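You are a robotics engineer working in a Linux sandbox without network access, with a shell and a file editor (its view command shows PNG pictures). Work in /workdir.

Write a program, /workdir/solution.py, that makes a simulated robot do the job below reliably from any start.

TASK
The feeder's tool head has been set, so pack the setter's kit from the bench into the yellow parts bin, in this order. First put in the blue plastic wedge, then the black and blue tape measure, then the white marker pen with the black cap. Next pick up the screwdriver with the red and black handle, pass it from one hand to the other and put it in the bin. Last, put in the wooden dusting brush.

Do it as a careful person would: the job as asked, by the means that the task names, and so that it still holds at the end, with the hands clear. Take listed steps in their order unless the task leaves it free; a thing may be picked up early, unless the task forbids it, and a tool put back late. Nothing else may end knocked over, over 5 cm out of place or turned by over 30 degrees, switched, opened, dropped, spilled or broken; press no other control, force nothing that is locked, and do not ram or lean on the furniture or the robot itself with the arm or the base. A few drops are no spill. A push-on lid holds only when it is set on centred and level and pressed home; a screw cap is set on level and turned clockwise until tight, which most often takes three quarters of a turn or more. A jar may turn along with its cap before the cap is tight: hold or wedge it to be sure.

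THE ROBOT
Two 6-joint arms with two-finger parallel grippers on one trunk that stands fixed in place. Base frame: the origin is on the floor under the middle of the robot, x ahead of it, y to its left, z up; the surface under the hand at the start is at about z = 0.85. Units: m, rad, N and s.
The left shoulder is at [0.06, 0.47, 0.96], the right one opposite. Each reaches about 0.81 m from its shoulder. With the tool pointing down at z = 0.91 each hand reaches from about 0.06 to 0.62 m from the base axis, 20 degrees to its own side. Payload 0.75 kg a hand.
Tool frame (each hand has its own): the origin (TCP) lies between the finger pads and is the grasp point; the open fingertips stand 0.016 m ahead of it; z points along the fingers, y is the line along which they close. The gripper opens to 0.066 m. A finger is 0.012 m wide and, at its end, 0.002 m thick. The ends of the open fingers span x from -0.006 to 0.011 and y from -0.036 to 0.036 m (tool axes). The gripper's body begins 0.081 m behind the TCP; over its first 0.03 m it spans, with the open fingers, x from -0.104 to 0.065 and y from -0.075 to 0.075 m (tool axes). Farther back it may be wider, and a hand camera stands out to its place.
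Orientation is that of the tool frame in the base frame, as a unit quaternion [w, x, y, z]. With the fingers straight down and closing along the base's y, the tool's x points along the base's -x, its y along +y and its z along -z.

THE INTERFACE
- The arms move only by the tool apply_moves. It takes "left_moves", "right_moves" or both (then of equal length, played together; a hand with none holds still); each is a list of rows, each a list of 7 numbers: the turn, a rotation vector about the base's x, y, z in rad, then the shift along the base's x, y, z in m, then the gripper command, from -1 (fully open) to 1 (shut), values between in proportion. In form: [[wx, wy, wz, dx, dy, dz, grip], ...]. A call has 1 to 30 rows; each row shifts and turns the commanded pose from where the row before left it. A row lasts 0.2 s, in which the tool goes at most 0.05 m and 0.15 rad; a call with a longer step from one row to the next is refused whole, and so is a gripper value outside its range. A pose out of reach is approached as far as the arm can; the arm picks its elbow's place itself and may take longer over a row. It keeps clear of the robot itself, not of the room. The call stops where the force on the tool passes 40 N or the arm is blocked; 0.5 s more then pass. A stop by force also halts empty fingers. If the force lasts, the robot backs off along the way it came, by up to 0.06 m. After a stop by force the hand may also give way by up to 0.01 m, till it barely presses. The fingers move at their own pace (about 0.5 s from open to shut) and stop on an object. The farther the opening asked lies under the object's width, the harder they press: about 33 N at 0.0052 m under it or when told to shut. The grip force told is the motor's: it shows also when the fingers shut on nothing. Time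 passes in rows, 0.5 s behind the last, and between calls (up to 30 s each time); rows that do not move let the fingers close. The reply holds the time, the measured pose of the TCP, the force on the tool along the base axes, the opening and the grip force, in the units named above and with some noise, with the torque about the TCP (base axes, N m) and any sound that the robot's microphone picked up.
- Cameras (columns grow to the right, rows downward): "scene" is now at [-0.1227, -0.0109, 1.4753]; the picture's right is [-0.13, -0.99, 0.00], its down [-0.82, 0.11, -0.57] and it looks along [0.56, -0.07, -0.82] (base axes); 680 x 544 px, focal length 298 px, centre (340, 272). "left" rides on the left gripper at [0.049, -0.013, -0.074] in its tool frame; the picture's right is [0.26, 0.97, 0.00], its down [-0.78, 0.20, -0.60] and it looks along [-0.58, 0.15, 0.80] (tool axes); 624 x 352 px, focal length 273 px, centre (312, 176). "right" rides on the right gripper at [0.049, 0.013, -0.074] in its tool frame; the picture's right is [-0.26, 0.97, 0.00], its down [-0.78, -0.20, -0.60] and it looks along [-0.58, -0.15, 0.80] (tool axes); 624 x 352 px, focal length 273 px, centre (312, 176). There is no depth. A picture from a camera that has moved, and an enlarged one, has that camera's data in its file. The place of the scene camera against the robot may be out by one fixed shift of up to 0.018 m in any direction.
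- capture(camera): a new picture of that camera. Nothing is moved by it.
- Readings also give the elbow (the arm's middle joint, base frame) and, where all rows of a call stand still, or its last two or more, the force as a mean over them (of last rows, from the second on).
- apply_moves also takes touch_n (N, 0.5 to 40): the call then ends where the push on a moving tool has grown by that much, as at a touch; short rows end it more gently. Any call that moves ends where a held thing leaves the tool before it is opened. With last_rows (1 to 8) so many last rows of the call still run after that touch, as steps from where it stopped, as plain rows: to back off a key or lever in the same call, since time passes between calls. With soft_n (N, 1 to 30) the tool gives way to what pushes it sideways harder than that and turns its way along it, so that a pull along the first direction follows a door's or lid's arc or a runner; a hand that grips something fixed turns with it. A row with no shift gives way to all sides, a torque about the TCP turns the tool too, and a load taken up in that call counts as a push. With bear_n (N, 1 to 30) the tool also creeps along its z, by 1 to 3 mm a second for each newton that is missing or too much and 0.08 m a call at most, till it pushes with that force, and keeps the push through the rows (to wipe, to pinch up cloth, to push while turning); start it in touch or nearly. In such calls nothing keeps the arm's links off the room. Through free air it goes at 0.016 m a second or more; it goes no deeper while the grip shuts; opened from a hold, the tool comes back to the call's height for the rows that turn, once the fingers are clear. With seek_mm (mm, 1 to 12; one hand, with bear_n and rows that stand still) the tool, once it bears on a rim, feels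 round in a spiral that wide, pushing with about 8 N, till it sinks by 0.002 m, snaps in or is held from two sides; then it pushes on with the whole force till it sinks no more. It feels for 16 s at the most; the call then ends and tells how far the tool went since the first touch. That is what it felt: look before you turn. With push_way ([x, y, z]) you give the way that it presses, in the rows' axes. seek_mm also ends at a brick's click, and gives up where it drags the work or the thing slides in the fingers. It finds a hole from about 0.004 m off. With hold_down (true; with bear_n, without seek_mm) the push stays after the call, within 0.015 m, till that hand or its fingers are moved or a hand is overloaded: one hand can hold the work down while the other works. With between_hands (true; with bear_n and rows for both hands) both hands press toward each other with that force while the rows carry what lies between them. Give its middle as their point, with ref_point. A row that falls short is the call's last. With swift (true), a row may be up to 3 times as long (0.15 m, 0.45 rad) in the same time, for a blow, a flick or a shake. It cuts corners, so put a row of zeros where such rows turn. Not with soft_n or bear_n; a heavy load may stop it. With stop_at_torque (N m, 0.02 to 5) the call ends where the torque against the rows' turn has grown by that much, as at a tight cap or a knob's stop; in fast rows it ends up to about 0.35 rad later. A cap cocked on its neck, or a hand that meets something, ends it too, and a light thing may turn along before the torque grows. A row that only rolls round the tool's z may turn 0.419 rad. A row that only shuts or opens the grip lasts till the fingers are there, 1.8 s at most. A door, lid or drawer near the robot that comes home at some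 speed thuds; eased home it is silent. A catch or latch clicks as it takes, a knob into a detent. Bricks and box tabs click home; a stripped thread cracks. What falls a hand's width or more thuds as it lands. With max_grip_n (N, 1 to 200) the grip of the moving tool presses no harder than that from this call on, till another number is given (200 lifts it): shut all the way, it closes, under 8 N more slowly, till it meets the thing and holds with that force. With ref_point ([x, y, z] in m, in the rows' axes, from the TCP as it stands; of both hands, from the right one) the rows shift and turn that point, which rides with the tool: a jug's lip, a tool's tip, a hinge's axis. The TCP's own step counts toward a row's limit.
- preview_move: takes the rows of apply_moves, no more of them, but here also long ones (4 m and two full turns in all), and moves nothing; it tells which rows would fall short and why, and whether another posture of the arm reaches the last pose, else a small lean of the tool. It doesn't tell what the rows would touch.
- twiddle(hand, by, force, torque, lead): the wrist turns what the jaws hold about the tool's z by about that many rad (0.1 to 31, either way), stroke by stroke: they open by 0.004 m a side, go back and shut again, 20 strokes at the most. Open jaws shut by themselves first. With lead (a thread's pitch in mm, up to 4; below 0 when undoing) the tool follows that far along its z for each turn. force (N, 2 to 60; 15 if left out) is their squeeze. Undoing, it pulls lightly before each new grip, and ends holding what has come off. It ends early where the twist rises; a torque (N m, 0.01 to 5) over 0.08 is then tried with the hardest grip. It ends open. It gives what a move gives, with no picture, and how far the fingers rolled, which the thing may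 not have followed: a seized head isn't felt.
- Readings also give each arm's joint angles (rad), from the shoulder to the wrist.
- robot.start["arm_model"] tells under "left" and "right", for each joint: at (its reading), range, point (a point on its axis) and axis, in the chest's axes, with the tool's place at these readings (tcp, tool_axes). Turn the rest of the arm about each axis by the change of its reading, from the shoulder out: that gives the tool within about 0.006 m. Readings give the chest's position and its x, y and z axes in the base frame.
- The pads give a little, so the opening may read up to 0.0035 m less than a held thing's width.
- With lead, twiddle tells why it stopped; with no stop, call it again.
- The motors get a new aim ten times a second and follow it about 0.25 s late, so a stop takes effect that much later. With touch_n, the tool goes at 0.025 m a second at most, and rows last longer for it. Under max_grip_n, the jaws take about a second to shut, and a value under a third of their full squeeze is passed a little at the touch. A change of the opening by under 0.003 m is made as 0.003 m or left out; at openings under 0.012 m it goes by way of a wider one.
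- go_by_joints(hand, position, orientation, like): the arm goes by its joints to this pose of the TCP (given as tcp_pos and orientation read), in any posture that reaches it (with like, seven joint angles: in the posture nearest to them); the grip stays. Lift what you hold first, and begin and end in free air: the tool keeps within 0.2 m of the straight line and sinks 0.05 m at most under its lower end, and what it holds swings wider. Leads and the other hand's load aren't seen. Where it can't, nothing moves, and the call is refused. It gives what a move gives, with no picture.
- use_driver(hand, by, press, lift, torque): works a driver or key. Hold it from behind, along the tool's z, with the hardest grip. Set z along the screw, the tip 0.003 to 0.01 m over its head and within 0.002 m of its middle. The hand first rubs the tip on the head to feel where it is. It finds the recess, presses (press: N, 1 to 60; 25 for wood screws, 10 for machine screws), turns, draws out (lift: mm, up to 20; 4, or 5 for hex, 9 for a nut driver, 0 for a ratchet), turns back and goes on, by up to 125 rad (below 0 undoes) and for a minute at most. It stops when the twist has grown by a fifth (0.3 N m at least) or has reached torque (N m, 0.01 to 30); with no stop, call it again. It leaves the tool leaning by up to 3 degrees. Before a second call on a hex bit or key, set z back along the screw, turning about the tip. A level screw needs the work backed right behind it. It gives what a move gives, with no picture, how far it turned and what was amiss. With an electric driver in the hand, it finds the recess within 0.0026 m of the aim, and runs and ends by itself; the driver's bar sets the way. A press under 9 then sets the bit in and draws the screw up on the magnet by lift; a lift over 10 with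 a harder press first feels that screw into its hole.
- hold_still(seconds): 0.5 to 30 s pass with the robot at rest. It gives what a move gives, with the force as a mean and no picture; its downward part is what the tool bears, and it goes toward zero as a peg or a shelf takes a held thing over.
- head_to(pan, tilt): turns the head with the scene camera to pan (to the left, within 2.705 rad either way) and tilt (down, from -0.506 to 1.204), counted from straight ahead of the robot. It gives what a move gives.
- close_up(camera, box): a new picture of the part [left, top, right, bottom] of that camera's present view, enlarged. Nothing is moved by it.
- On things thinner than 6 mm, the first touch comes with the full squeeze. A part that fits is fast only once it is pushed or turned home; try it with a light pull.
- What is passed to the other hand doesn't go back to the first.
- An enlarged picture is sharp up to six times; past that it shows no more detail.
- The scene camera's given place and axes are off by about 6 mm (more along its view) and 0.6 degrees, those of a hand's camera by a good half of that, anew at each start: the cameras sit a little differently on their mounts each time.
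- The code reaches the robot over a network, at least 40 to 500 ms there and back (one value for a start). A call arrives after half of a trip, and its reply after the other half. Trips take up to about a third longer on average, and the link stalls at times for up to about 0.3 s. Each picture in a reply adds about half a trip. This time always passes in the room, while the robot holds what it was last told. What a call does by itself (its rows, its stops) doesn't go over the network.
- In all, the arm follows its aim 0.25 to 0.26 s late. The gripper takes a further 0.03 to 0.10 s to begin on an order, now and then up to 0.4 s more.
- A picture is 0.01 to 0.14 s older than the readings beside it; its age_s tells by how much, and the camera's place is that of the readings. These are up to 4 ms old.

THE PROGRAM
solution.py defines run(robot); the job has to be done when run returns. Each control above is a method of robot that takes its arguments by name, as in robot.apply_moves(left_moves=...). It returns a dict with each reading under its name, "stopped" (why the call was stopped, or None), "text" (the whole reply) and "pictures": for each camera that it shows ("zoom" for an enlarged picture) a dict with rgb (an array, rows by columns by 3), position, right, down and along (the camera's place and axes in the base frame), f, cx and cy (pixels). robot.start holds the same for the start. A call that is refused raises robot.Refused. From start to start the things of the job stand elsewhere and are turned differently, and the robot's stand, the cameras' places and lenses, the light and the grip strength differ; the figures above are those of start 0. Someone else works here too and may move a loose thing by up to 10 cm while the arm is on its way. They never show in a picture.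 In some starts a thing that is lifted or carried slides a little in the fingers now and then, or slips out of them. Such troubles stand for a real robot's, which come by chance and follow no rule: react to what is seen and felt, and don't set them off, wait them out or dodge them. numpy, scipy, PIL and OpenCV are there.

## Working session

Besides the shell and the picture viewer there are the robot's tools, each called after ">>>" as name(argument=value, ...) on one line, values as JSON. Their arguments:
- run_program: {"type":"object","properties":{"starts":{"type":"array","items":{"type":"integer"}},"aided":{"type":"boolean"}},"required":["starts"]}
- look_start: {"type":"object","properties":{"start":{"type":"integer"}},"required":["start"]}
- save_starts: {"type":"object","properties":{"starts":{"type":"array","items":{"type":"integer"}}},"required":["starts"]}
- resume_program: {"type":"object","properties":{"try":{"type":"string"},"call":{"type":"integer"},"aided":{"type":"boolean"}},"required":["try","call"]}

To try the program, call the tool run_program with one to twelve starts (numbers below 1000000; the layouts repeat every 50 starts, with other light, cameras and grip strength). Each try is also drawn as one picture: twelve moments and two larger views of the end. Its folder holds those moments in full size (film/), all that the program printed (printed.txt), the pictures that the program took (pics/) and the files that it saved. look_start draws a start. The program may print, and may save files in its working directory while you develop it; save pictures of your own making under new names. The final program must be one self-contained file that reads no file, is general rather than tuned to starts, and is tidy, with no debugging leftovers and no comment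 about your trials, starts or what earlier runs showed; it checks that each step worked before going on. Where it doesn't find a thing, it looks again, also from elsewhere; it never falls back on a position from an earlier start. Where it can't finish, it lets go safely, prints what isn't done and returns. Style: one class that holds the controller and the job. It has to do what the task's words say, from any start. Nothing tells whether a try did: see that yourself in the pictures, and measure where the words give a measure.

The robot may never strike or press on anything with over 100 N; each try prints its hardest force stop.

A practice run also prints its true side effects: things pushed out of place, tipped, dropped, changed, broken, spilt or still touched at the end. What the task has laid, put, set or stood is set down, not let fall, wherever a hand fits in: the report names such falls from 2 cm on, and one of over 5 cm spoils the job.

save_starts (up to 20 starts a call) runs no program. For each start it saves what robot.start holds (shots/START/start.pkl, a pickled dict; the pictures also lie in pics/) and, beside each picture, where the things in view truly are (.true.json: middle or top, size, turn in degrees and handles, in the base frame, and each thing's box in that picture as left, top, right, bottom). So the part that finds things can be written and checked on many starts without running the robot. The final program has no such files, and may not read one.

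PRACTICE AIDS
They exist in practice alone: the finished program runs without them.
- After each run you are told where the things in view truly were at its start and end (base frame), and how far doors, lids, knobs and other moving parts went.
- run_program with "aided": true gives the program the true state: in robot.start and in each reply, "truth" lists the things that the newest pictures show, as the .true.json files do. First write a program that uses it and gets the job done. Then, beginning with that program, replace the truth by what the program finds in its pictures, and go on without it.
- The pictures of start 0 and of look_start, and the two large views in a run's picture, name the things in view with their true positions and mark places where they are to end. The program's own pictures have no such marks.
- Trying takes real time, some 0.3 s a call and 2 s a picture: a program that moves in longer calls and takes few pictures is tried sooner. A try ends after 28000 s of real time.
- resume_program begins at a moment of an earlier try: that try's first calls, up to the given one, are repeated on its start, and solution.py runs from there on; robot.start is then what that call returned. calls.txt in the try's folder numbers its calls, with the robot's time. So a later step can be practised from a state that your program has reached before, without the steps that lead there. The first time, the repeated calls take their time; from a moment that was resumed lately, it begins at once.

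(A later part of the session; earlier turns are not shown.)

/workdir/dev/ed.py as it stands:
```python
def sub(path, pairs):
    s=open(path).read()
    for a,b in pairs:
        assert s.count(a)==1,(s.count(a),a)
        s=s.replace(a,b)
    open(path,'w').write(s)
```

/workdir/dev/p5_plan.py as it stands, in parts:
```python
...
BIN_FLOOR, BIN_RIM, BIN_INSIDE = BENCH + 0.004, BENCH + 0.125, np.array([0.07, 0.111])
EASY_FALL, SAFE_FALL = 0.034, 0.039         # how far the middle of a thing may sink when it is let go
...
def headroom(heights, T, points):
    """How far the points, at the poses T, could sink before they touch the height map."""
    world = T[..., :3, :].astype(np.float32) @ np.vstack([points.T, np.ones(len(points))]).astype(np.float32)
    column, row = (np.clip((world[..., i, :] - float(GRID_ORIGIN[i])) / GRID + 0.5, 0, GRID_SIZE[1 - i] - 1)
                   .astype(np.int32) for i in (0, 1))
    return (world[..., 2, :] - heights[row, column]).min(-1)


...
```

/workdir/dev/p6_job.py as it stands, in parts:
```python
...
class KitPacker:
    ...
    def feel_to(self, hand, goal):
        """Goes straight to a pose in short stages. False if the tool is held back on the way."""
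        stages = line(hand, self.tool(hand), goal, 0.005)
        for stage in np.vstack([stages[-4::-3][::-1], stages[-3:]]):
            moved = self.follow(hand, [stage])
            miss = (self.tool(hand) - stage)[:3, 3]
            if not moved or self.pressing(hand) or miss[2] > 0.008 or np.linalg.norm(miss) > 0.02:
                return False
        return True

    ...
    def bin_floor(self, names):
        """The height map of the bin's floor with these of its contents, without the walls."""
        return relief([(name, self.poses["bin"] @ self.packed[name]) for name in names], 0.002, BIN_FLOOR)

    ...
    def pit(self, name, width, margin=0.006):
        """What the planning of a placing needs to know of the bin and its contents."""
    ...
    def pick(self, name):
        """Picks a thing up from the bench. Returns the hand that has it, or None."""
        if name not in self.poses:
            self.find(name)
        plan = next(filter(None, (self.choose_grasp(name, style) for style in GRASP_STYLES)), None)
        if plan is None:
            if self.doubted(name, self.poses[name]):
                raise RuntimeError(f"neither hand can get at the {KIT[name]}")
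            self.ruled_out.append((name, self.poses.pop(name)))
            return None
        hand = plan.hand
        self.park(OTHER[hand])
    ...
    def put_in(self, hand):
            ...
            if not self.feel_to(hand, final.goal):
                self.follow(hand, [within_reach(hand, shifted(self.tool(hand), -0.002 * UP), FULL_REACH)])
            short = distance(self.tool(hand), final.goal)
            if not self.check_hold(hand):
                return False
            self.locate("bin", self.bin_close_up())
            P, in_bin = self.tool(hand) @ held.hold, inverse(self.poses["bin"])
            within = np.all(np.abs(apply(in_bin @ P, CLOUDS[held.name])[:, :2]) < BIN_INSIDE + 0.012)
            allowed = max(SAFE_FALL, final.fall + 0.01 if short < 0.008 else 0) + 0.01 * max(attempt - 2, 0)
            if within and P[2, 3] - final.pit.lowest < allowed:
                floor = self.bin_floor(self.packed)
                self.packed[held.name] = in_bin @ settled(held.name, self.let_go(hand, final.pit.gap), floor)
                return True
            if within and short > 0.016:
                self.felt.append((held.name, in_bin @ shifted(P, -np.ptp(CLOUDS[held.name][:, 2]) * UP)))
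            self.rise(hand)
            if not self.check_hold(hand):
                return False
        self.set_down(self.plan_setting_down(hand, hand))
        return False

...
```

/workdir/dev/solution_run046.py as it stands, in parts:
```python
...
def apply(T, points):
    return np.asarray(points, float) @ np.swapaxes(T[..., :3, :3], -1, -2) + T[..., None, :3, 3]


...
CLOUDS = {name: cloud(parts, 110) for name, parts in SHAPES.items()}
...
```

```bash
cd /workdir/dev; sed -n 275,440p p6_job.py
```

```text
    def apparent(self, view, name, guess, change):
        """How a thing would appear moved from the guess (shift and turn), were the estimate changed like this."""
        own = change[..., SLOTS[name]]
        P = pivot(shifted(self.poses[name], own * [1, 1, 0]), own * UP)
        seen = view.camera @ inverse(self.camera(view, self.errors + change[..., :18])) @ P
        return np.hstack([(seen - guess)[..., :3, 3], turn_between(guess, seen)])

    def fuse(self, view, name, seen):
        """Improves the whole estimate by a sighting, unless the two contradict each other."""
        noise = (16 if view.source == "scene" else 4) * seen.covariance + np.diag(SIGHT_DOUBT ** 2)
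        change = np.zeros(len(self.covariance))
        steps = np.vstack([change, 1e-4 * np.eye(len(change))])
        for _ in range(2):
            values = self.apparent(view, name, seen.guess, change + steps)
            jacobian = (values[1:] - values[0]).T / 1e-4
            miss = seen.reading - values[0] + jacobian @ change
            doubt = jacobian @ self.covariance @ jacobian.T + noise
            gain = self.covariance @ jacobian.T @ np.linalg.inv(doubt)
            change = gain @ miss
        if miss @ np.linalg.solve(doubt, miss) > 30:
            return False
        self.covariance = self.covariance - gain @ doubt @ gain.T
        self.errors = self.errors + change[:18]
        for other, P in self.poses.items():
            self.poses[other] = pivot(shifted(P, change[SLOTS[other]] * [1, 1, 0]), change[SLOTS[other]] * UP)
        return True

    def forget_place(self, name):
        """Makes a thing's place as uncertain as before it was first seen."""
        self.covariance[SLOTS[name], :] = self.covariance[:, SLOTS[name]] = 0
        self.covariance[SLOTS[name], SLOTS[name]] = np.diag(PLACE_DOUBT ** 2)

    def accept(self, view, name, seen):
        """Takes a sighting in; if it isn't where the thing was thought to be, the thing has been moved."""
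        if name in self.poses and self.fuse(view, name, seen):
            return True
        before = dict(self.poses), self.covariance.copy()
        self.poses[name] = seen.guess
        self.forget_place(name)
        if self.fuse(view, name, seen):
            return True
        self.poses, self.covariance = before
        return False

    def spread(self, view):
        """How far a thing may appear shifted and turned from where it is looked for."""
        own = np.diag(self.covariance)[SLOTS[view.source]]
        lean = 0.02 + np.sqrt(own[3:].mean())
        return np.array([0.012, 0.012, 0.2 * lean, lean, lean, 0.12])

    def confirm(self, view, name):
        """Looks for a thing just where it is thought to be."""
        self.aim(view, name)
        seen = sight(view, name, self.poses[name], self.spread(view))
        if seen.quality < 0.65 or seen.shown < 0.25:
            return False
        return self.accept(view, name, seen) if seen.shown > 0.55 else self.fuse(view, name, seen)

    def discover(self, view, name, places):
        """Looks for a thing around these places, lying in any way. The plain wedge has look-alikes to be wary of."""
        self.aim(view, name)
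        rests, least = resting_poses(name), 0.78 if name == "wedge" else 0.58
        seen = search(view, name, rests[:1], places, self.spread(view))
        if len(rests) > 1 and (seen is None or seen.quality < max(least, 0.7)):
            seen = search(view, name, rests, places, self.spread(view))
        if seen is None or seen.shown < 0.55 or seen.quality < (0.9 if self.doubted(name, seen.pose) else least):
            return False
        return self.accept(view, name, seen)

    def doubted(self, name, P):
        return any(other == name and distance(P, place) < 0.025 for other, place in self.ruled_out)

    def locate(self, name, *views):
        """Looks for a thing where it was, and then as far around as someone may have moved it."""
        around = self.poses[name][:2, 3] + TILE / 2 * np.array([(-1, -1), (-1, 1), (1, -1), (1, 1)])
        return (any([self.confirm(view, name) for view in views])
                or any(self.discover(view, name, around) for view in views))

    def take_stock(self, view, *apart_from):
        """Uses whichever known things a view shows to improve the estimate."""
        for name in list(self.poses):
            if name not in apart_from:
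                self.confirm(view, name)

    def survey(self, *names):
        """Looks over both halves of the bench with the arms out of the way. True if these things are found."""
        for hand in OTHER:
            self.park(hand)
        for sides in ((-0.08, 0.62), (-0.62, 0.08)):
            view = self.scene_view(block((0.25, 0.75), sides, [BENCH]))
            places = BENCH_TILES[np.abs(BENCH_TILES[:, 1] - np.mean(sides)) < 0.42]
            for name in list(self.poses):
                if sides[0] < self.poses[name][1, 3] < sides[1]:
                    self.locate(name, view)
            for name in names:
                if name not in self.poses:
                    self.discover(view, name, places)
        return all(name in self.poses for name in names)

    def lookouts(self, hand, spot):
        """Poses from which a hand's camera looks down on a spot of the bench, well apart and the best first."""
        toward = np.arctan2(*(SHOULDER[hand][:2] - spot)[::-1])
        lean, yaw = (grid.ravel() for grid in np.meshgrid(np.arange(0, 0.9, 0.04), np.arange(-np.pi, np.pi, 0.2)))
        rays = pose([*spot, BENCH]) @ about(2, toward) @ about(1, lean) @ about(2, yaw) @ DOWN @ pose(-0.34 * UP)
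        poses = rays @ inverse(self.mounts[hand] @ about(0, 0.22))
        costs = strain(hand, poses) + 0.02 * lean + 0.02 * np.maximum(0.3 - joint_room(hand, poses), 0)
        costs += np.maximum(SAFE_HEIGHT - apply(poses, hand_cloud(FULL_GAP))[..., 2].min(-1), 0)
        while costs.min() < 0.03:
            best = costs.argmin()
            costs[np.cos(yaw - yaw[best]) > 0.6] = np.inf
            yield poses[best]

    def find(self, name):
        """Looks for a thing everywhere: with the scene camera, then from above with the hands' cameras."""
        self.survey(name)
        spots = np.array([(x, y) for y in (0.12, -0.12, 0.36, -0.36, 0.58, -0.58) for x in (0.6, 0.36)])
        if "bin" in self.poses:
            spots = spots[np.argsort(np.linalg.norm(spots - self.poses["bin"][:2, 3] - [0.12, 0], axis=1))]
        for spot in spots:
            if name in self.poses:
                return
            hand = "left" if spot[1] > 0 else "right"
            self.park(OTHER[hand])
            for T in itertools.islice(self.lookouts(hand, spot), 1):
                self.travel(hand, T)
                view = self.hand_view(hand)
                self.take_stock(view)
                self.discover(view, name, BENCH_TILES[np.linalg.norm(BENCH_TILES - spot, axis=1) < 0.3])
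        if name not in self.poses:
            raise RuntimeError(f"the {KIT.get(name, name)} is nowhere to be seen within reach")

    def recheck(self, hand, name):
        """Looks from above for a thing that a close look has missed; if it isn't there, it has to be found anew."""
        before = self.poses[name]
        for T in itertools.islice(self.lookouts(hand, before[:2, 3]), 3):
            self.travel(hand, T)
            if self.locate(name, self.hand_view(hand)):
                if distance(self.poses[name], before) < 0.015:
                    self.vouched.add(name)
                return
        self.ruled_out.append((name, self.poses.pop(name)))

    def bin_close_up(self):
        """The scene camera's picture of the bin and of where it may have been moved to."""
        return self.scene_view(self.poses["bin"][:3, 3] + block((-0.17, 0.17), (-0.2, 0.2), [0]))

    def view_bin(self, hand, count):
        """Views of the bin from above with an empty hand, which also tell that arm's errors."""
        self.park(OTHER[hand])
        self.open_to(hand, FULL_GAP)
        views = []
        for T in itertools.islice(self.lookouts(hand, self.poses["bin"][:2, 3]), count):
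            self.travel(hand, T)
            views.append(self.hand_view(hand))
            if self.locate("bin", views[-1]):
                self.practised.add(hand)
            self.take_stock(views[-1], "bin")
        return views

    def bin_floor(self, names):
        """The height map of the bin's floor with these of its contents, without the walls."""
        return relief([(name, self.poses["bin"] @ self.packed[name]) for name in names], 0.002, BIN_FLOOR)

    def inspect(self, hand, name):
        """Looks into the bin from above and from the head, and notes how things lie. False if this one isn't seen."""
```

```bash
cd /workdir/dev; sed -n 440,600p p6_job.py
```

```text
        """Looks into the bin from above and from the head, and notes how things lie. False if this one isn't seen."""
        views = self.view_bin(hand, 2)
        self.park(hand)
        views.append(self.bin_close_up())
        self.locate("bin", views[-1])
        B = self.poses["bin"]
        for view in views:
            view.camera = self.camera(view, self.errors)
            prepare(view, B, distance(view.camera, shifted(B, -0.05 * UP)))
            view.hidden = view.blind | ~view.on_bin | (silhouette(view, B, BIN_MOUTH) == 0)
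        contents, evidence = {name: np.eye(4), **self.packed}, {}
        for each in [*contents, name]:
            contents[each], evidence[each] = lay(views, B, each, contents, self.rng)
        seen = {each: T for each, T in contents.items() if evidence[each] > (0.8 if each == name else 0.3)}
        self.packed.update(seen)
        return name in seen

    def check_hold(self, hand):
        """Tells whether a hand still has its load, and measures how that now sits between the fingers."""
        if not self.holding(hand):
            return False
        held, view = self.held[hand], self.hand_view(hand)
        view.hidden, held.view = view.blind, view

        def outlined(guess):
            seen = fit(view, SHAPES[held.name], guess, HOLD_DOUBT, (30, 20, 14, 9, 7, 6), np.eye(4))
            return seen.pose, judge(view, held.name, seen).quality * (held.name != "marker")

        hold, quality = outlined(held.gripped)
        if quality < 0.75:
            B = inverse(self.tool(hand)) @ self.poses["bin"]
            prepare(view, B, 0.08)
            contents = [(name, B @ T) for name, T in self.packed.items()]
            slid, better = seat(view, held.name, held.hold, contents, self.rng)
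            refined, new_quality = outlined(slid)
            if new_quality > max(quality + 0.12, 0.5):
                hold = held.gripped = refined
            elif quality < 0.5:
                hold = slid if better > 0.08 or held.name == "marker" else held.hold
        held.hold = hold
        return True

    # ------------------------------------------------------------ planning

    def pit(self, name, width, margin=0.006):
        """What the planning of a placing needs to know of the bin and its contents."""
        B = self.poses["bin"]
        contents = [(other, B @ T) for other, T in [*self.packed.items(), *self.felt, *self.reserved]]
        return Record(pose=B, heights=np.maximum(relief([("bin", B)], margin), relief(contents, 0.002)),
                      inside=BIN_INSIDE - 0.005, gap=width + 0.008, play=0.001 + 8 * (margin - 0.006),
                      lowest=min(rest[2, 3] for rest in resting_poses(name)) + BIN_FLOOR - BENCH,
                      aside={"wedge": 0.03, "tape": 0.25}.get(name, 0), lengthwise=0.005 * (name == "wedge"))

    def plan_hold(self, hand, name, spans):
        """The hold, within one of these spans, with which a hand would best set a thing down in the bin."""
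        pit = self.pit(name, width_between_fingers(name, fresh_hold(name, np.mean(spans), 0, 0)))

        def cost(along, pitch, flip, *place):
            hold = fresh_hold(name, along, pitch, flip)
            return placing(hand, name, hold, pit, *place)[1] + hold_cost(name, along, pitch)

        plans = [minimise(cost, [span, (-0.7, 0.7), (-1, 1)] + PLACE_RANGES, self.rng) for span in spans]
        best, total = min(plans, key=lambda plan: plan[1])
        hold = fresh_hold(name, *best[:3])
        T, _, fall = placing(hand, name, hold, pit, *best[3:, None])
        return Record(hand=hand, cost=total, hold=hold, fall=fall[0], let_go=T[0] @ hold)

    def reserve_room(self, name):
        """Keeps room in the bin: the tape measure stays off the screwdriver's lane, the wedge off the tape's spot."""
        self.reserved = []
        if name in ("wedge", "tape"):
            taker = "right" if self.poses.get("screwdriver", PARKED["right"])[1, 3] > 0 else "left"
            self.reserve("screwdriver", self.plan_hold(taker, "screwdriver", HANDLE_ENDS))
        if name == "wedge":
            plans = [self.plan_hold(hand, "tape", [HOLDS["tape"].span]) for hand in OTHER]
            self.reserve("tape", min(plans, key=lambda plan: plan.cost + 0.005 * (plan.hand == taker)))

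    def reserve(self, name, plan):
        self.reserved = [(name, inverse(self.poses["bin"]) @ settled(name, plan.let_go, self.bin_floor([])))]

    def plan_grasp(self, hand, name, margin, spare, most_roll):
        """The grasp that suits the thing's place on the bench and its way from there into the bin."""
        P, span, onward = self.poses[name], HOLDS[name].span, 0.0
        to_pass = name == "screwdriver" and hand != self.taker
        if to_pass:
            taking = self.plan_hold(OTHER[hand], name, HANDLE_ENDS)
            end = HANDLE_ENDS[0][0] if pinched(taking.hold) > np.mean(span) else HANDLE_ENDS[1][1]
            span, onward = (end - 0.001, end + 0.001), taking.cost
        width = width_between_fingers(name, grasp_poses(name, P, np.mean(span)[None], *np.zeros((3, 1)))[1][0])
        others = relief([(other, T) for other, T in self.poses.items() if other != name], margin)
        bench = Record(gap=min(width + spare, FULL_GAP), heights=np.maximum(others, relief([(name, P)], margin / 2)))
        bench.cluttered, pit = np.maximum(bench.heights, CLUTTER), self.pit(name, width)

        def cost(along, pitch, roll, flip, *place):
            G, hold = grasp_poses(name, P, along, pitch, roll, flip)
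            total = grasp_cost(hand, bench, G, roll) + hold_cost(name, along, pitch)
            return total + placing(hand, name, hold, pit, *place)[1] if place else total

        ranges = [span, (-0.8, 0.8), (-most_roll, most_roll), (-1, 1)]
        best, total = minimise(cost, ranges if to_pass else ranges + PLACE_RANGES, self.rng)
        if total > 0.12:
            best = minimise(cost, ranges, self.rng)[0]
        G, hold = (poses[0] for poses in grasp_poses(name, P, *best[:4, None]))
        return Record(hand=hand, cost=total + onward, on_thing=inverse(P) @ G, hold=hold, gap=bench.gap,
                      width=width_between_fingers(name, hold), possible=grasp_cost(hand, bench, G, 0) < 0.06,
                      planned_for={key: self.poses[key] for key in (name, "bin")})

    def plan_placing(self, hand, margin, near=None):
        """The tool's pose for setting its load down in the bin; near is an earlier plan to stay close to."""
        held = self.held[hand]
        pit = self.pit(held.name, self.gap(hand) + 0.002, margin)
        ranges, rounds = PLACE_RANGES, 60
        if near:
            ranges, rounds = near.best[:, None] + np.outer([0.012, 0.012, 0.15, 0.2, 0.15], [-1, 1]), 25
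        best, cost = minimise(lambda *place: placing(hand, held.name, held.hold, pit, *place)[1], ranges, self.rng,
                              rounds=rounds)
        goal, _, fall = placing(hand, held.name, held.hold, pit, *best[:, None])
        return Record(best=best, cost=cost, goal=goal[0], fall=fall[0], pit=pit)

    def plan_setting_down(self, hand, taker):
        """The tool's pose for laying its load on a bare part of the bench where the taker can pick it up."""
        held = self.held[hand]
        cells, views = np.dstack([CELLS, np.full(GRID_SIZE, BENCH)]), (self.scene, self.scene_view())
        bare = np.max([sample(view.colours["white"], project(view, cells)) for view in views], 0)
        bare = cv2.medianBlur((bare > 0.5).astype(np.uint8), 5)
        heights = np.maximum(widened(np.where(bare, BENCH, BENCH + 0.02).astype(np.float32), 0.015),
                             relief(self.poses.items(), 0.025))
        bench = Record(pose=pose([self.bench_edge() + 0.155, 0, 0]), inside=np.array([0.125, 0.52]), heights=heights,
                       cluttered=np.maximum(heights, CLUTTER), gap=FULL_GAP, play=0.001,
                       lowest=resting_poses(held.name)[0][2, 3], aside=0, lengthwise=0)

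        def cost(pitch, flip, x, y, yaw, slope, roll):
            spot = bench.pose @ pose(np.stack([x, y, 0 * x + BENCH + 0.012], -1)) @ about(2, yaw)
            G = spot @ gripping(np.zeros(3), pitch, flip)
            total = placing(hand, held.name, held.hold, bench, x, y, yaw, slope, roll)[1]
            total += 0.3 * grasp_cost(taker, bench, G, 0) + 0.01 * pitch ** 2 + 0.02 * roll ** 2
            return total + 0.1 * np.maximum(-0.035 - x, 0) + 0.005 * np.abs(y)

        ranges = [(-0.6, 0.6), (-1, 1), (-0.095, 0.1), (-0.45, 0.45), (-3.3, 3.3), (-0.3, 0.3), (-0.3, 0.3)]
        best, total = minimise(cost, ranges, self.rng)
        return Record(hand=hand, goal=placing(hand, held.name, held.hold, bench, *best[2:, None])[0][0], cost=total)

    def plan_pass(self, giver):
        """Where the hands meet: the giver's pose, and the taker's pose on the screwdriver.

        The place is low and well inside the bench's edge. The tip, round which it would roll, points away from there.
        """
        taker, hold = OTHER[giver], self.held[giver].hold
        gripped, here = pinched(hold), self.tool(giver)[:3, 3]
        spans = [(low, high) for low, high in ((-0.08, gripped - 0.038), (gripped + 0.038, -0.01)) if low < high]
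        onward = self.plan_hold(taker, "screwdriver", spans)
        new_hold, rolls = onward.hold, np.radians(np.arange(0, 361, 10))
        room = room_between_hands(hold, new_hold, rolls)
        heights, nearest = np.maximum(relief(self.poses.items(), 0.03), CLUTTER), max(self.bench_edge() + 0.14, 0.35)
        open_hand = cloud(HAND_BODY + finger_shape(FULL_GAP), 120)
        sweep = np.vstack([open_hand - back * UP for back in (0, 0.04, 0.08, 0.12)])

        def meeting(x, y, z, yaw, slope, roll, between):
            S = pose(np.stack([x, y, z], -1)) @ about(2, yaw) @ about(1, slope) @ pose([0.05, 0, 0]) @ about(0, roll)
            return {giver: S @ inverse(hold), taker: S @ about(0, between) @ inverse(new_hold)}
```

```bash
cd /workdir/dev; cat p5_plan.py; cat debug.py; cat mk.sh
```

```text
from p3_vision import *
from p4_arm import *
#---8<---


# ---------------------------------------------------------------- planning
# Costs are in metres of height that a thing is let go above its resting place; other drawbacks are weighed alike.

GRID, GRID_ORIGIN, GRID_SIZE = 0.002, np.array([-0.1, -0.9]), (900, 600)
CELLS = GRID_ORIGIN + GRID * np.stack(np.meshgrid(np.arange(GRID_SIZE[1]), np.arange(GRID_SIZE[0])), -1)
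CLUTTER = np.where(CELLS[..., 0] > 0.6, BENCH + 0.05, BENCH).astype(np.float32)
DOWN = about(1, np.pi)
FULL_GAP, PINCH = 0.066, 0.008              # the widest opening, and how far ahead of the TCP things are gripped
BIN_FLOOR, BIN_RIM, BIN_INSIDE = BENCH + 0.004, BENCH + 0.125, np.array([0.07, 0.111])
EASY_FALL, SAFE_FALL = 0.034, 0.039         # how far the middle of a thing may sink when it is let go
BIN_MOUTH = [("yellow", block((-0.0716, 0.0716), (-0.1139, 0.1139), [0.0618]))]
# Ways to grasp, the safest first: the room left around other things, the fingers' spare opening, the most roll.
GRASP_STYLES = [(0.008, 0.028, 0.45), (0.004, 0.014, 0.7), (0.004, 0.04, 0.85)]
PLACE_RANGES = [(-0.05, 0.05), (-0.095, 0.095), (-3.3, 3.3), (-0.9, 0.9), (-1.0, 1.0)]


def widened(heights, margin):
    size = 2 * round(margin / GRID) + 1
    return cv2.dilate(heights, cv2.getStructuringElement(cv2.MORPH_ELLIPSE, (size, size)))


def relief(things, margin, ground=BENCH):
    """A height map of the ground with these (name, pose) things on it, each widened by the margin."""
    heights = np.full(GRID_SIZE, ground, np.float32)
    for points in (apply(T, part) for name, T in things for _, part in SHAPES[name]):
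        under = np.zeros(GRID_SIZE, np.uint8)
        paint(under, (points[:, :2] - GRID_ORIGIN) / GRID)
        under, faces = under > 0, ConvexHull(points).equations
        faces = faces[faces[:, 2] > 0.2]
        tops = -(CELLS[under] @ faces[:, :2].T + faces[:, 3]) / faces[:, 2]
        heights[under] = np.maximum(heights[under], tops.min(1, initial=points[:, 2].max()))
    return widened(heights, margin)


def headroom(heights, T, points):
    """How far the points, at the poses T, could sink before they touch the height map."""
    world = T[..., :3, :].astype(np.float32) @ np.vstack([points.T, np.ones(len(points))]).astype(np.float32)
    column, row = (np.clip((world[..., i, :] - float(GRID_ORIGIN[i])) / GRID + 0.5, 0, GRID_SIZE[1 - i] - 1)
                   .astype(np.int32) for i in (0, 1))
    return (world[..., 2, :] - heights[row, column]).min(-1)


def settled(name, P, heights):
    """The pose in which a thing comes to rest on the height map when it sinks and tips from P."""
    rest = max(resting_poses(name), key=lambda rest: rest[2, :3] @ P[2, :3])
    poses = pivot(pose(P[:3, 3] * [1, 1, 0], heading(P) * UP) @ rest,
                  np.outer(np.linspace(-0.6, 0.6, 61), unit(np.cross(UP, P[:3, 0]))))
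    poses = shifted(poses, -np.outer(headroom(heights, poses, CLOUDS[name]), UP))
    return poses[apply(poses, [[HOLDS[name].balance, 0, 0]])[:, 0, 2].argmin()]


def minimise(cost, ranges, rng, count=400, rounds=100):
    """The best parameters and their cost, by differential evolution; cost takes an array for each parameter."""
    low, high = np.transpose(ranges)

    def costs_of(trials):
        return cost(*(low + trials * (high - low)).T)

    trials = rng.random((30 * count, len(low)))
    trials = trials[np.argsort(costs_of(trials))[:count]]
    costs, each = costs_of(trials), np.arange(count)
    for _ in range(rounds):
        near = cKDTree(trials).query(trials, k=25)[1]
        leader, one, other = (trials[near[each, k]] for k in (costs[near].argmin(1), *rng.integers(0, 25, (2, count))))
        step = rng.uniform(0.3, 0.9, (count, 1)) * (leader - trials + one - other) + rng.normal(0, 0.004, trials.shape)
        children = np.clip(trials + step * (rng.random(trials.shape) < 0.8), 0, 1)
        new_costs = costs_of(children)
        trials, costs = np.where((new_costs < costs)[:, None], children, trials), np.minimum(new_costs, costs)
    return low + trials[costs.argmin()] * (high - low), float(costs.min())


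def strain(hand, T):
    """A penalty for poses that the arm can't take, and a little one for those that it can only just take."""
    beyond = np.maximum(stretch(hand, T)[..., None] - [EASY_REACH, FULL_REACH], 0)
    return beyond @ [0.25, 10] + np.maximum(-joint_room(hand, T), 0)


def strain_from_above(hand, T):
    """A penalty for poses that the arm can't take, or can't come down to."""
    return strain(hand, T) + strain(hand, within_reach(hand, shifted(T, 0.12 * UP)))


def gripping(point, pitch, flip):
    """The tool's pose that holds this point between the fingertips, from above and closing along y."""
    return pose(point) @ about(1, pitch) @ about(2, np.pi * (flip > 0)) @ DOWN @ pose(-PINCH * UP)


def grasp_poses(name, P, along, pitch, roll, flip):
    """Grasps of a thing that lies at P: the tool's poses, and the thing's pose in the tool once it is gripped."""
    axis = P @ TAPE_CORNER if name == "tape" and abs(P[2, 2]) < 0.5 else shifted(P, HOLDS[name].level * P[2, 2] * UP)
    point = apply(axis, np.multiply.outer(along, [1, 0, 0]))
    point[:, 2] = np.maximum(point[:, 2], BENCH + 0.0025 + 0.008 * (np.cos(pitch) + np.abs(np.sin(pitch))))
    level, hand = pose(point) @ about(2, heading(axis)), gripping(np.zeros(3), pitch, flip)
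    return level @ about(0, roll) @ hand, inverse(level @ hand) @ P


def fresh_hold(name, along, pitch, flip):
    """A thing's pose in the tool when it is gripped at this place on its axis."""
    return inverse(gripping(np.multiply.outer(along, [1, 0, 0]) + HOLDS[name].level * UP, pitch, flip))


def pinched(hold):
    """Where on its x axis a held thing is gripped."""
    return apply(inverse(hold), [PINCH * UP])[..., 0, 0]


def width_between_fingers(name, hold):
    """The width of a thing where it is gripped; hold is its pose in the tool frame."""
    points = apply(hold, CLOUDS[name])
    return float(np.ptp(points[np.argsort(np.hypot(points[:, 0], points[:, 2] - PINCH))[:30], 1]))


def hold_cost(name, along, pitch):
    """How unsteady a hold is."""
    return HOLDS[name].droop * (along - HOLDS[name].balance) ** 2 + 0.012 * pitch ** 2


def grasp_cost(hand, bench, G, roll):
    """How awkward these grasps are among the things on the bench."""
    clash = np.maximum(0.001 - headroom(bench.heights, G, hand_cloud(bench.gap)), 0)
    clash += np.maximum(0.015 - headroom(bench.cluttered, G, BODY_CLOUD), 0)
    return 0.03 * np.abs(roll) + 0.1 * roll ** 2 + 10 * clash + strain_from_above(hand, G)


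def swung(hold, angle):
    """A thing's pose in the tool once it has swung about the line between the fingertips."""
    return pose(PINCH * UP) @ about(1, angle) @ pose(-PINCH * UP) @ hold


def placing(hand, name, hold, pit, x, y, yaw, slope, roll):
    """Lowers a held thing into a pit as far as it and the hand go: the tool's poses, their costs, the fall left.

    The last five parameters give the thing's place and attitude in the pit's frame; with no roll the fingers close
    along a level line. A thing that goes in aslant comes down steeper than that, so that its lower end is sure to
    touch and to swing up a little between the fingers.
    """
    way = np.sign(-hold[..., 0, 0])
    attitude = about(1, slope) @ about(0, roll - np.arctan2(way * hold[..., 1, 2], way * hold[..., 1, 1]))
    P = pit.pose @ pose(np.stack([x, y, 0 * x], -1)) @ about(2, yaw) @ attitude
    T = P @ inverse(swung(hold, -0.25 * way * slope))
    under_thing = headroom(pit.heights, P, CLOUDS[name])
    sink = np.minimum(under_thing, headroom(pit.heights, T, hand_cloud(pit.gap)) - pit.play)
    outside = np.abs(apply(inverse(pit.pose) @ T @ hold, CLOUDS[name][:24])[..., :2]).max(-2) - pit.inside
    T = shifted(T, -np.multiply.outer(sink, UP))
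    fall = P[..., 2, 3] - sink - pit.lowest
    cost = fall + 2 * np.maximum(fall - EASY_FALL, 0) + 0.2 * (under_thing - sink) + 0.004 * (slope ** 2 + roll ** 2)
    cost += pit.aside * (0.15 - np.abs(x) - np.abs(y)) + pit.lengthwise * np.abs(np.cos(yaw))
    return T, cost + 5 * np.maximum(outside, 0).sum(-1) + strain_from_above(hand, T), fall


def backed(T, by):
    """T drawn back along the fingers."""
    return T @ pose(-by * UP)


def room_between_hands(giver_hold, taker_hold, rolls):
    """For each roll of the taker about the held thing's axis, how close the two hands come during the pass."""
    giver = cKDTree(apply(inverse(giver_hold), np.vstack([hand_cloud(0.03), hand_cloud(FULL_GAP)])))
    points = np.vstack([hand_cloud(0.03)] + [hand_cloud(FULL_GAP) - back * UP for back in (0, 0.015, 0.03, 0.06)])
    return np.array([giver.query(apply(about(0, roll) @ inverse(taker_hold), points))[0].min() for roll in rolls])
from p6_job import *
#---8<---

import pickle, time, traceback
np.set_printoptions(precision=3, suppress=True, linewidth=200)
SHORT={'pile wedge':'wedge','parts bin':'bin','tape measure':'tape','marker pen':'marker','cross screwdriver':'screwdriver','dusting brush':'brush'}
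def mm(v): return np.round(np.asarray(v)*1000).astype(int)
def dg(v): return np.round(np.degrees(v),1)
class Spy:
    def __init__(s,robot): s.r=robot; s.start=robot.start; s.Refused=robot.Refused; s.truth={}; s.n=0; s.pics=[]; s.log=None; s.fresh=[]; s.calls=[]
    def __getattr__(s,k):
        f=getattr(s.r,k)
        def g(**kw):
            o=f(**kw); s.n+=1
            s.calls.append((k,kw,{a:b for a,b in o.items() if a not in('pictures','truth')},{h:c.copy() for h,c in s.owner.commands.items()}))
            t=o.get('truth')
            if t and o.get('pictures'):
                t=t['things'] if isinstance(t,dict) else t
                s.fresh=[SHORT[x['name']] for x in t if x['name'] in SHORT]
                s.truth.update({SHORT[x['name']]:x for x in t if x['name'] in SHORT})
            if o.get('pictures'): s.pic=list(o['pictures'].values())[0]
            if o.get('stopped'): s.log('   stop:',o['stopped'][:90])
            for l in o.get('text','').splitlines():
                if any(w in l for w in('sound','heard','short','thud')): s.log('   text:',l[:150])
            return o
        return g
_sight,_fit,_judge=sight,fit,judge
class Debug(KitPacker):
    def __init__(s,robot):
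        s.lines=[]; s.views=[]; robot.log=s.log; robot.owner=s
        KitPacker.__init__(s,robot)
        global judge
        def judge(view,name,seen,strict=False):
            seen=_judge(view,name,seen,strict)
            if hasattr(view,'rec'): view.rec['seen'].append((name,view.camera.copy(),seen.guess,seen.pose,seen.quality,seen.shown,np.packbits(view.hidden>0)))
            return seen
    def log(s,*a): s.lines.append('%3d %5.1f '%(s.robot.n,s.readings['t'])+' '.join(str(x) for x in a))
    def keep(s,v,tag):
        p=dict(s.robot.pic); p['rgb']=cv2.imencode('.jpg',np.ascontiguousarray(p['rgb'][...,::-1]),[1,97,cv2.IMWRITE_JPEG_SAMPLING_FACTOR,cv2.IMWRITE_JPEG_SAMPLING_FACTOR_444])[1]
        v.rec=dict(pic=p,tag=tag,n=s.robot.n,seen=[],truth=dict(s.robot.truth),camera=s.camera(v,s.errors),mount=s.mounts.get(v.source),gap={h:s.gap(h) for h in OTHER},errors=s.errors.copy(),source=v.source,joints=getattr(v,'joints',None),given=getattr(v,'given',None),poses=dict(s.poses),packed=dict(s.packed),held={h:(x.name,x.hold) for h,x in s.held.items() if x},tools={h:s.tool(h) for h in OTHER},blind=np.packbits(v.blind>0))
        s.views.append(v.rec); s.log('view',len(s.views)-1,tag); return v
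    def hand_view(s,h): return s.keep(super().hand_view(h),h)
    def scene_view(s,points=None): return s.keep(super().scene_view(points),'scene')
    def err(s,n):
        t=s.robot.truth.get(n)
        if not t or n not in s.poses: return ''
        return 'err %s %.1f'%(mm(s.poses[n][:2,3]-t['centre'][:2]),(np.degrees(heading(s.poses[n]))-t['yaw']+90)%180-90)
    def fuse(s,view,name,seen):
        ok=super().fuse(view,name,seen)
        s.log('  fuse',name,'q%.2f sh%.2f'%(seen.quality,seen.shown),'' if ok else 'REJECT',s.err(name)); return ok
    def discover(s,view,name,places):
        ok=super().discover(view,name,places); s.log('  discover',name,ok); return ok
    def plan_hold(s,h,n,spans):
        p=super().plan_hold(h,n,spans); s.log('PLAN hold',h,n,'c%d fall %d'%(mm(p.cost),mm(p.fall)),'at',mm(pinched(p.hold))); return p
    def plan_setting_down(s,h,t):
        T=super().plan_setting_down(h,t); s.log('PLAN SETDOWN',h,t,T.goal[:3,3],'c',mm(T.cost)); return T
    def inspect(s,h,n):
        ok=super().inspect(h,n); B=s.poses['bin']; s.views[-1]['after']=dict(s.packed); T=s.robot.truth
        s.log('INSPECT',n,ok,*['%s%s'%(k[:3],mm((B@P)[:3,3]-T[k]['centre']) if k in T else mm(P[:3,3])) for k,P in s.packed.items()],'| fell',mm(s.let-(T[n]['centre'][2] if n in T else (B@s.packed.get(n,B))[2,3])),'tilt',T.get(n,{}).get('tilt')); return ok
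    def plan_grasp(s,h,n,*m):
        p=super().plan_grasp(h,n,*m); G=s.poses[n]@p.on_thing; s.log('PLAN grasp',h,n,m,'c%d'%mm(p.cost),p.possible,'at',mm(pinched(p.hold)),'roll',dg(np.arcsin(G[2,1])),'d',mm(stretch(h,G))); return p
    def plan_placing(s,h,m,near=None):
        p=super().plan_placing(h,m,near); s.log('PLAN place',h,'c%d fall %d'%(mm(p.cost),mm(p.fall)),mm(p.best[:2]),dg(p.best[2:]),'z',mm(p.goal[2,3]),'tilt',dg(np.arccos(-p.goal[2,2]))); return p
    def plan_pass(s,g):
        p=super().plan_pass(g); s.log('PLAN pass',p.giver[:3,3],'giver at',mm(pinched(s.held[g].hold)),'taker at',mm(pinched(inverse(p.on_thing)))); return p
    easing=False; let=0
    def follow(s,h,path):
        ok=super().follow(h,path)
        if s.easing: s.log('      stage z',mm(path[-1][2,3]),mm((s.tool(h)-path[-1])[:3,3]),dg(turn_between(path[-1],s.tool(h))),'F',s.readings[h+'_force'],'lag',mm((s.reported(h)-forward(h,s.commands[h]))[2,3]),'d',mm(stretch(h,path[-1])))
        return ok
    def feel_to(s,h,goal):
        s.easing=True; d=super().feel_to(h,goal); s.easing=False; s.log('ease',h,mm((s.tool(h)-goal)[:3,3]),dg(turn_between(goal,s.tool(h))),'F',s.readings[h+'_force']); return d
    def open_to(s,h,g,**k):
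        super().open_to(h,g,**k)
        if g<FULL_GAP: s.log('grip',h,mm(g),'->',round(s.gap(h)*1000,1),s.readings[h+'_finger_force'])
    def check_hold(s,h):
        b=s.held[h].hold if s.held[h] else None; ok=super().check_hold(h)
        if ok:
            x=s.held[h]; D=x.hold@inverse(b); s.views[-1]['after']=x.hold; s.log('hold',x.name,'q',[round(float(z[4]),2) for z in s.views[-1]['seen']],'moved',mm(D[:3,3]),dg(turn_between(b,x.hold)),'gap',round(s.gap(h)*1000,1),s.holderr(h))
        else: s.log('LOST',h)
        return ok
    def holderr(s,h):
        x=s.held[h]; t=s.robot.truth.get(x.name); P=s.tool(h)@x.hold
        if not t or x.name not in s.robot.fresh: return ''
        return 'ERR %s yaw %.0f slope %.0f/%s'%(mm(s.tool(h)[:3,:3].T@(P[:3,3]-t['centre'])),(np.degrees(heading(P))-t['yaw']+90)%180-90,np.degrees(np.arcsin(P[2,0])),t.get('tilt'))
    def reach_for_offer(s,t,on):
        P=super().reach_for_offer(t,on); o=s.views[-1]['seen'][-1]; s.log('offer q%.2f'%o[4],mm((o[3]-o[2])[:3,3]),dg(turn_between(o[2],o[3]))); return P
    def travel(s,h,goal,**k):
        ok=super().travel(h,goal,**k)
        if not ok or distance(s.tool(h),goal)>.025: s.log('TRAVEL',h,ok,mm((s.tool(h)-goal)[:3,3]))
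        return ok
    def let_go(s,h,gap):
        x=s.held[h]; P=s.tool(h)@x.hold
        s.log('RELEASE',x.name,'lowest',mm(apply(P,CLOUDS[x.name])[:,2].min()-BIN_FLOOR),'middle',mm(P[2,3]-s.pit(x.name,0).lowest),'balance',mm(apply(P,[[HOLDS[x.name].balance,0,0]])[0,2]-s.pit(x.name,0).lowest))
        t=s.robot.truth.get(x.name); s.let=t['centre'][2] if t and x.name in s.robot.fresh else P[2,3]
        return super().let_go(h,gap)
    def reset_command(s,h):
        b=s.reported(h); l=mm((b-forward(h,s.commands[h]))[2,3]); super().reset_command(h); s.log('reset',h,'lag',l,'moved',mm((s.reported(h)-b)[:3,3]),'REFUSED' if h in s.unsure else '')
    def pick(s,n): s.log('PICK',n,'edge %.3f'%s.bench_edge()); return super().pick(n)
    def find(s,n): s.log('FIND',n); return super().find(n)
    def survey(s,*n): s.log('SURVEY',*n); return super().survey(*n)
def run(robot):
    d=Debug(Spy(robot)); t0=time.process_time()
    try: d.run()
    except Exception: d.log(traceback.format_exc()); print(traceback.format_exc()[-600:])
    d.log('errors',dg(d.errors[:12]),mm(d.errors[12:15]),'mount',d.mount_match,'cpu',time.process_time()-t0)
    open('log.txt','w').write('\n'.join(d.lines)+'\n'); pickle.dump(d.views,open('log.pkl','wb')); pickle.dump(d.robot.calls,open('calls.pkl','wb'))
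    print('packed',len(d.packed),*['%s %d'%(k.lower(),sum(k in l for l in d.lines)) for k in ('PICK','LOST','SETDOWN','stop:')],'cpu %d'%(time.process_time()-t0))
#!/bin/bash
cd /workdir/dev; ./build.sh p1_geom.py p2_model.py p3_vision.py p4_arm.py p5_plan.py p5b_bin.py p6_job.py "$@"; cd ..; python3 -c "import solution"; rm -rf __pycache__
```

```bash
cd /workdir/dev; cp p6_job.py p6_job_049.py; cat > /tmp/e.py <<'EOF'
from ed import sub
sub('p6_job.py',[
("miss[2] > 0.008 or np.linalg.norm(miss) > 0.02:", "miss[2] > 0.008 or np.linalg.norm(miss[:2]) > 0.02:"),
("""            allowed = max(SAFE_FALL, final.fall + 0.01 if short < 0.008 else 0) + 0.01 * max(attempt - 2, 0)
            if within and P[2, 3] - final.pit.lowest < allowed:
                floor = self.bin_floor(self.packed)
                self.packed""",
"""            floor = self.bin_floor(self.packed)
            standing = headroom(floor, P, CLOUDS[held.name]) < 0.006
            allowed = max(SAFE_FALL + 0.007 * standing, final.fall + 0.01 if short < 0.008 else 0)
            if within and P[2, 3] - final.pit.lowest < allowed + 0.01 * max(attempt - 2, 0):
                self.packed"""),
("            if within and short > 0.016:\n", "            if within and short > 0.016 and apply(P, CLOUDS[held.name])[:, 2].min() < BIN_RIM - 0.02:\n"),
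("""        \"\"\"Picks a thing up from the bench. Returns the hand that has it, or None.\"\"\"
""", """        \"\"\"Picks a thing up from the bench. Returns the hand that has it, or None.\"\"\"
        self.felt = []
"""),
])
EOF
PYTHONPATH=. python3 /tmp/e.py; diff p6_job_049.py p6_job.py; ./mk.sh debug.py
```

```text
147c147
<             if not moved or self.pressing(hand) or miss[2] > 0.008 or np.linalg.norm(miss) > 0.02:
---
>             if not moved or self.pressing(hand) or miss[2] > 0.008 or np.linalg.norm(miss[:2]) > 0.02:
662a663
>         self.felt = []
805,807c806,809
<             allowed = max(SAFE_FALL, final.fall + 0.01 if short < 0.008 else 0) + 0.01 * max(attempt - 2, 0)
<             if within and P[2, 3] - final.pit.lowest < allowed:
<                 floor = self.bin_floor(self.packed)
---
>             floor = self.bin_floor(self.packed)
>             standing = headroom(floor, P, CLOUDS[held.name]) < 0.006
>             allowed = max(SAFE_FALL + 0.007 * standing, final.fall + 0.01 if short < 0.008 else 0)
>             if within and P[2, 3] - final.pit.lowest < allowed + 0.01 * max(attempt - 2, 0):
810c812
<             if within and short > 0.016:
---
>             if within and short > 0.016 and apply(P, CLOUDS[held.name])[:, 2].min() < BIN_RIM - 0.02:
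```

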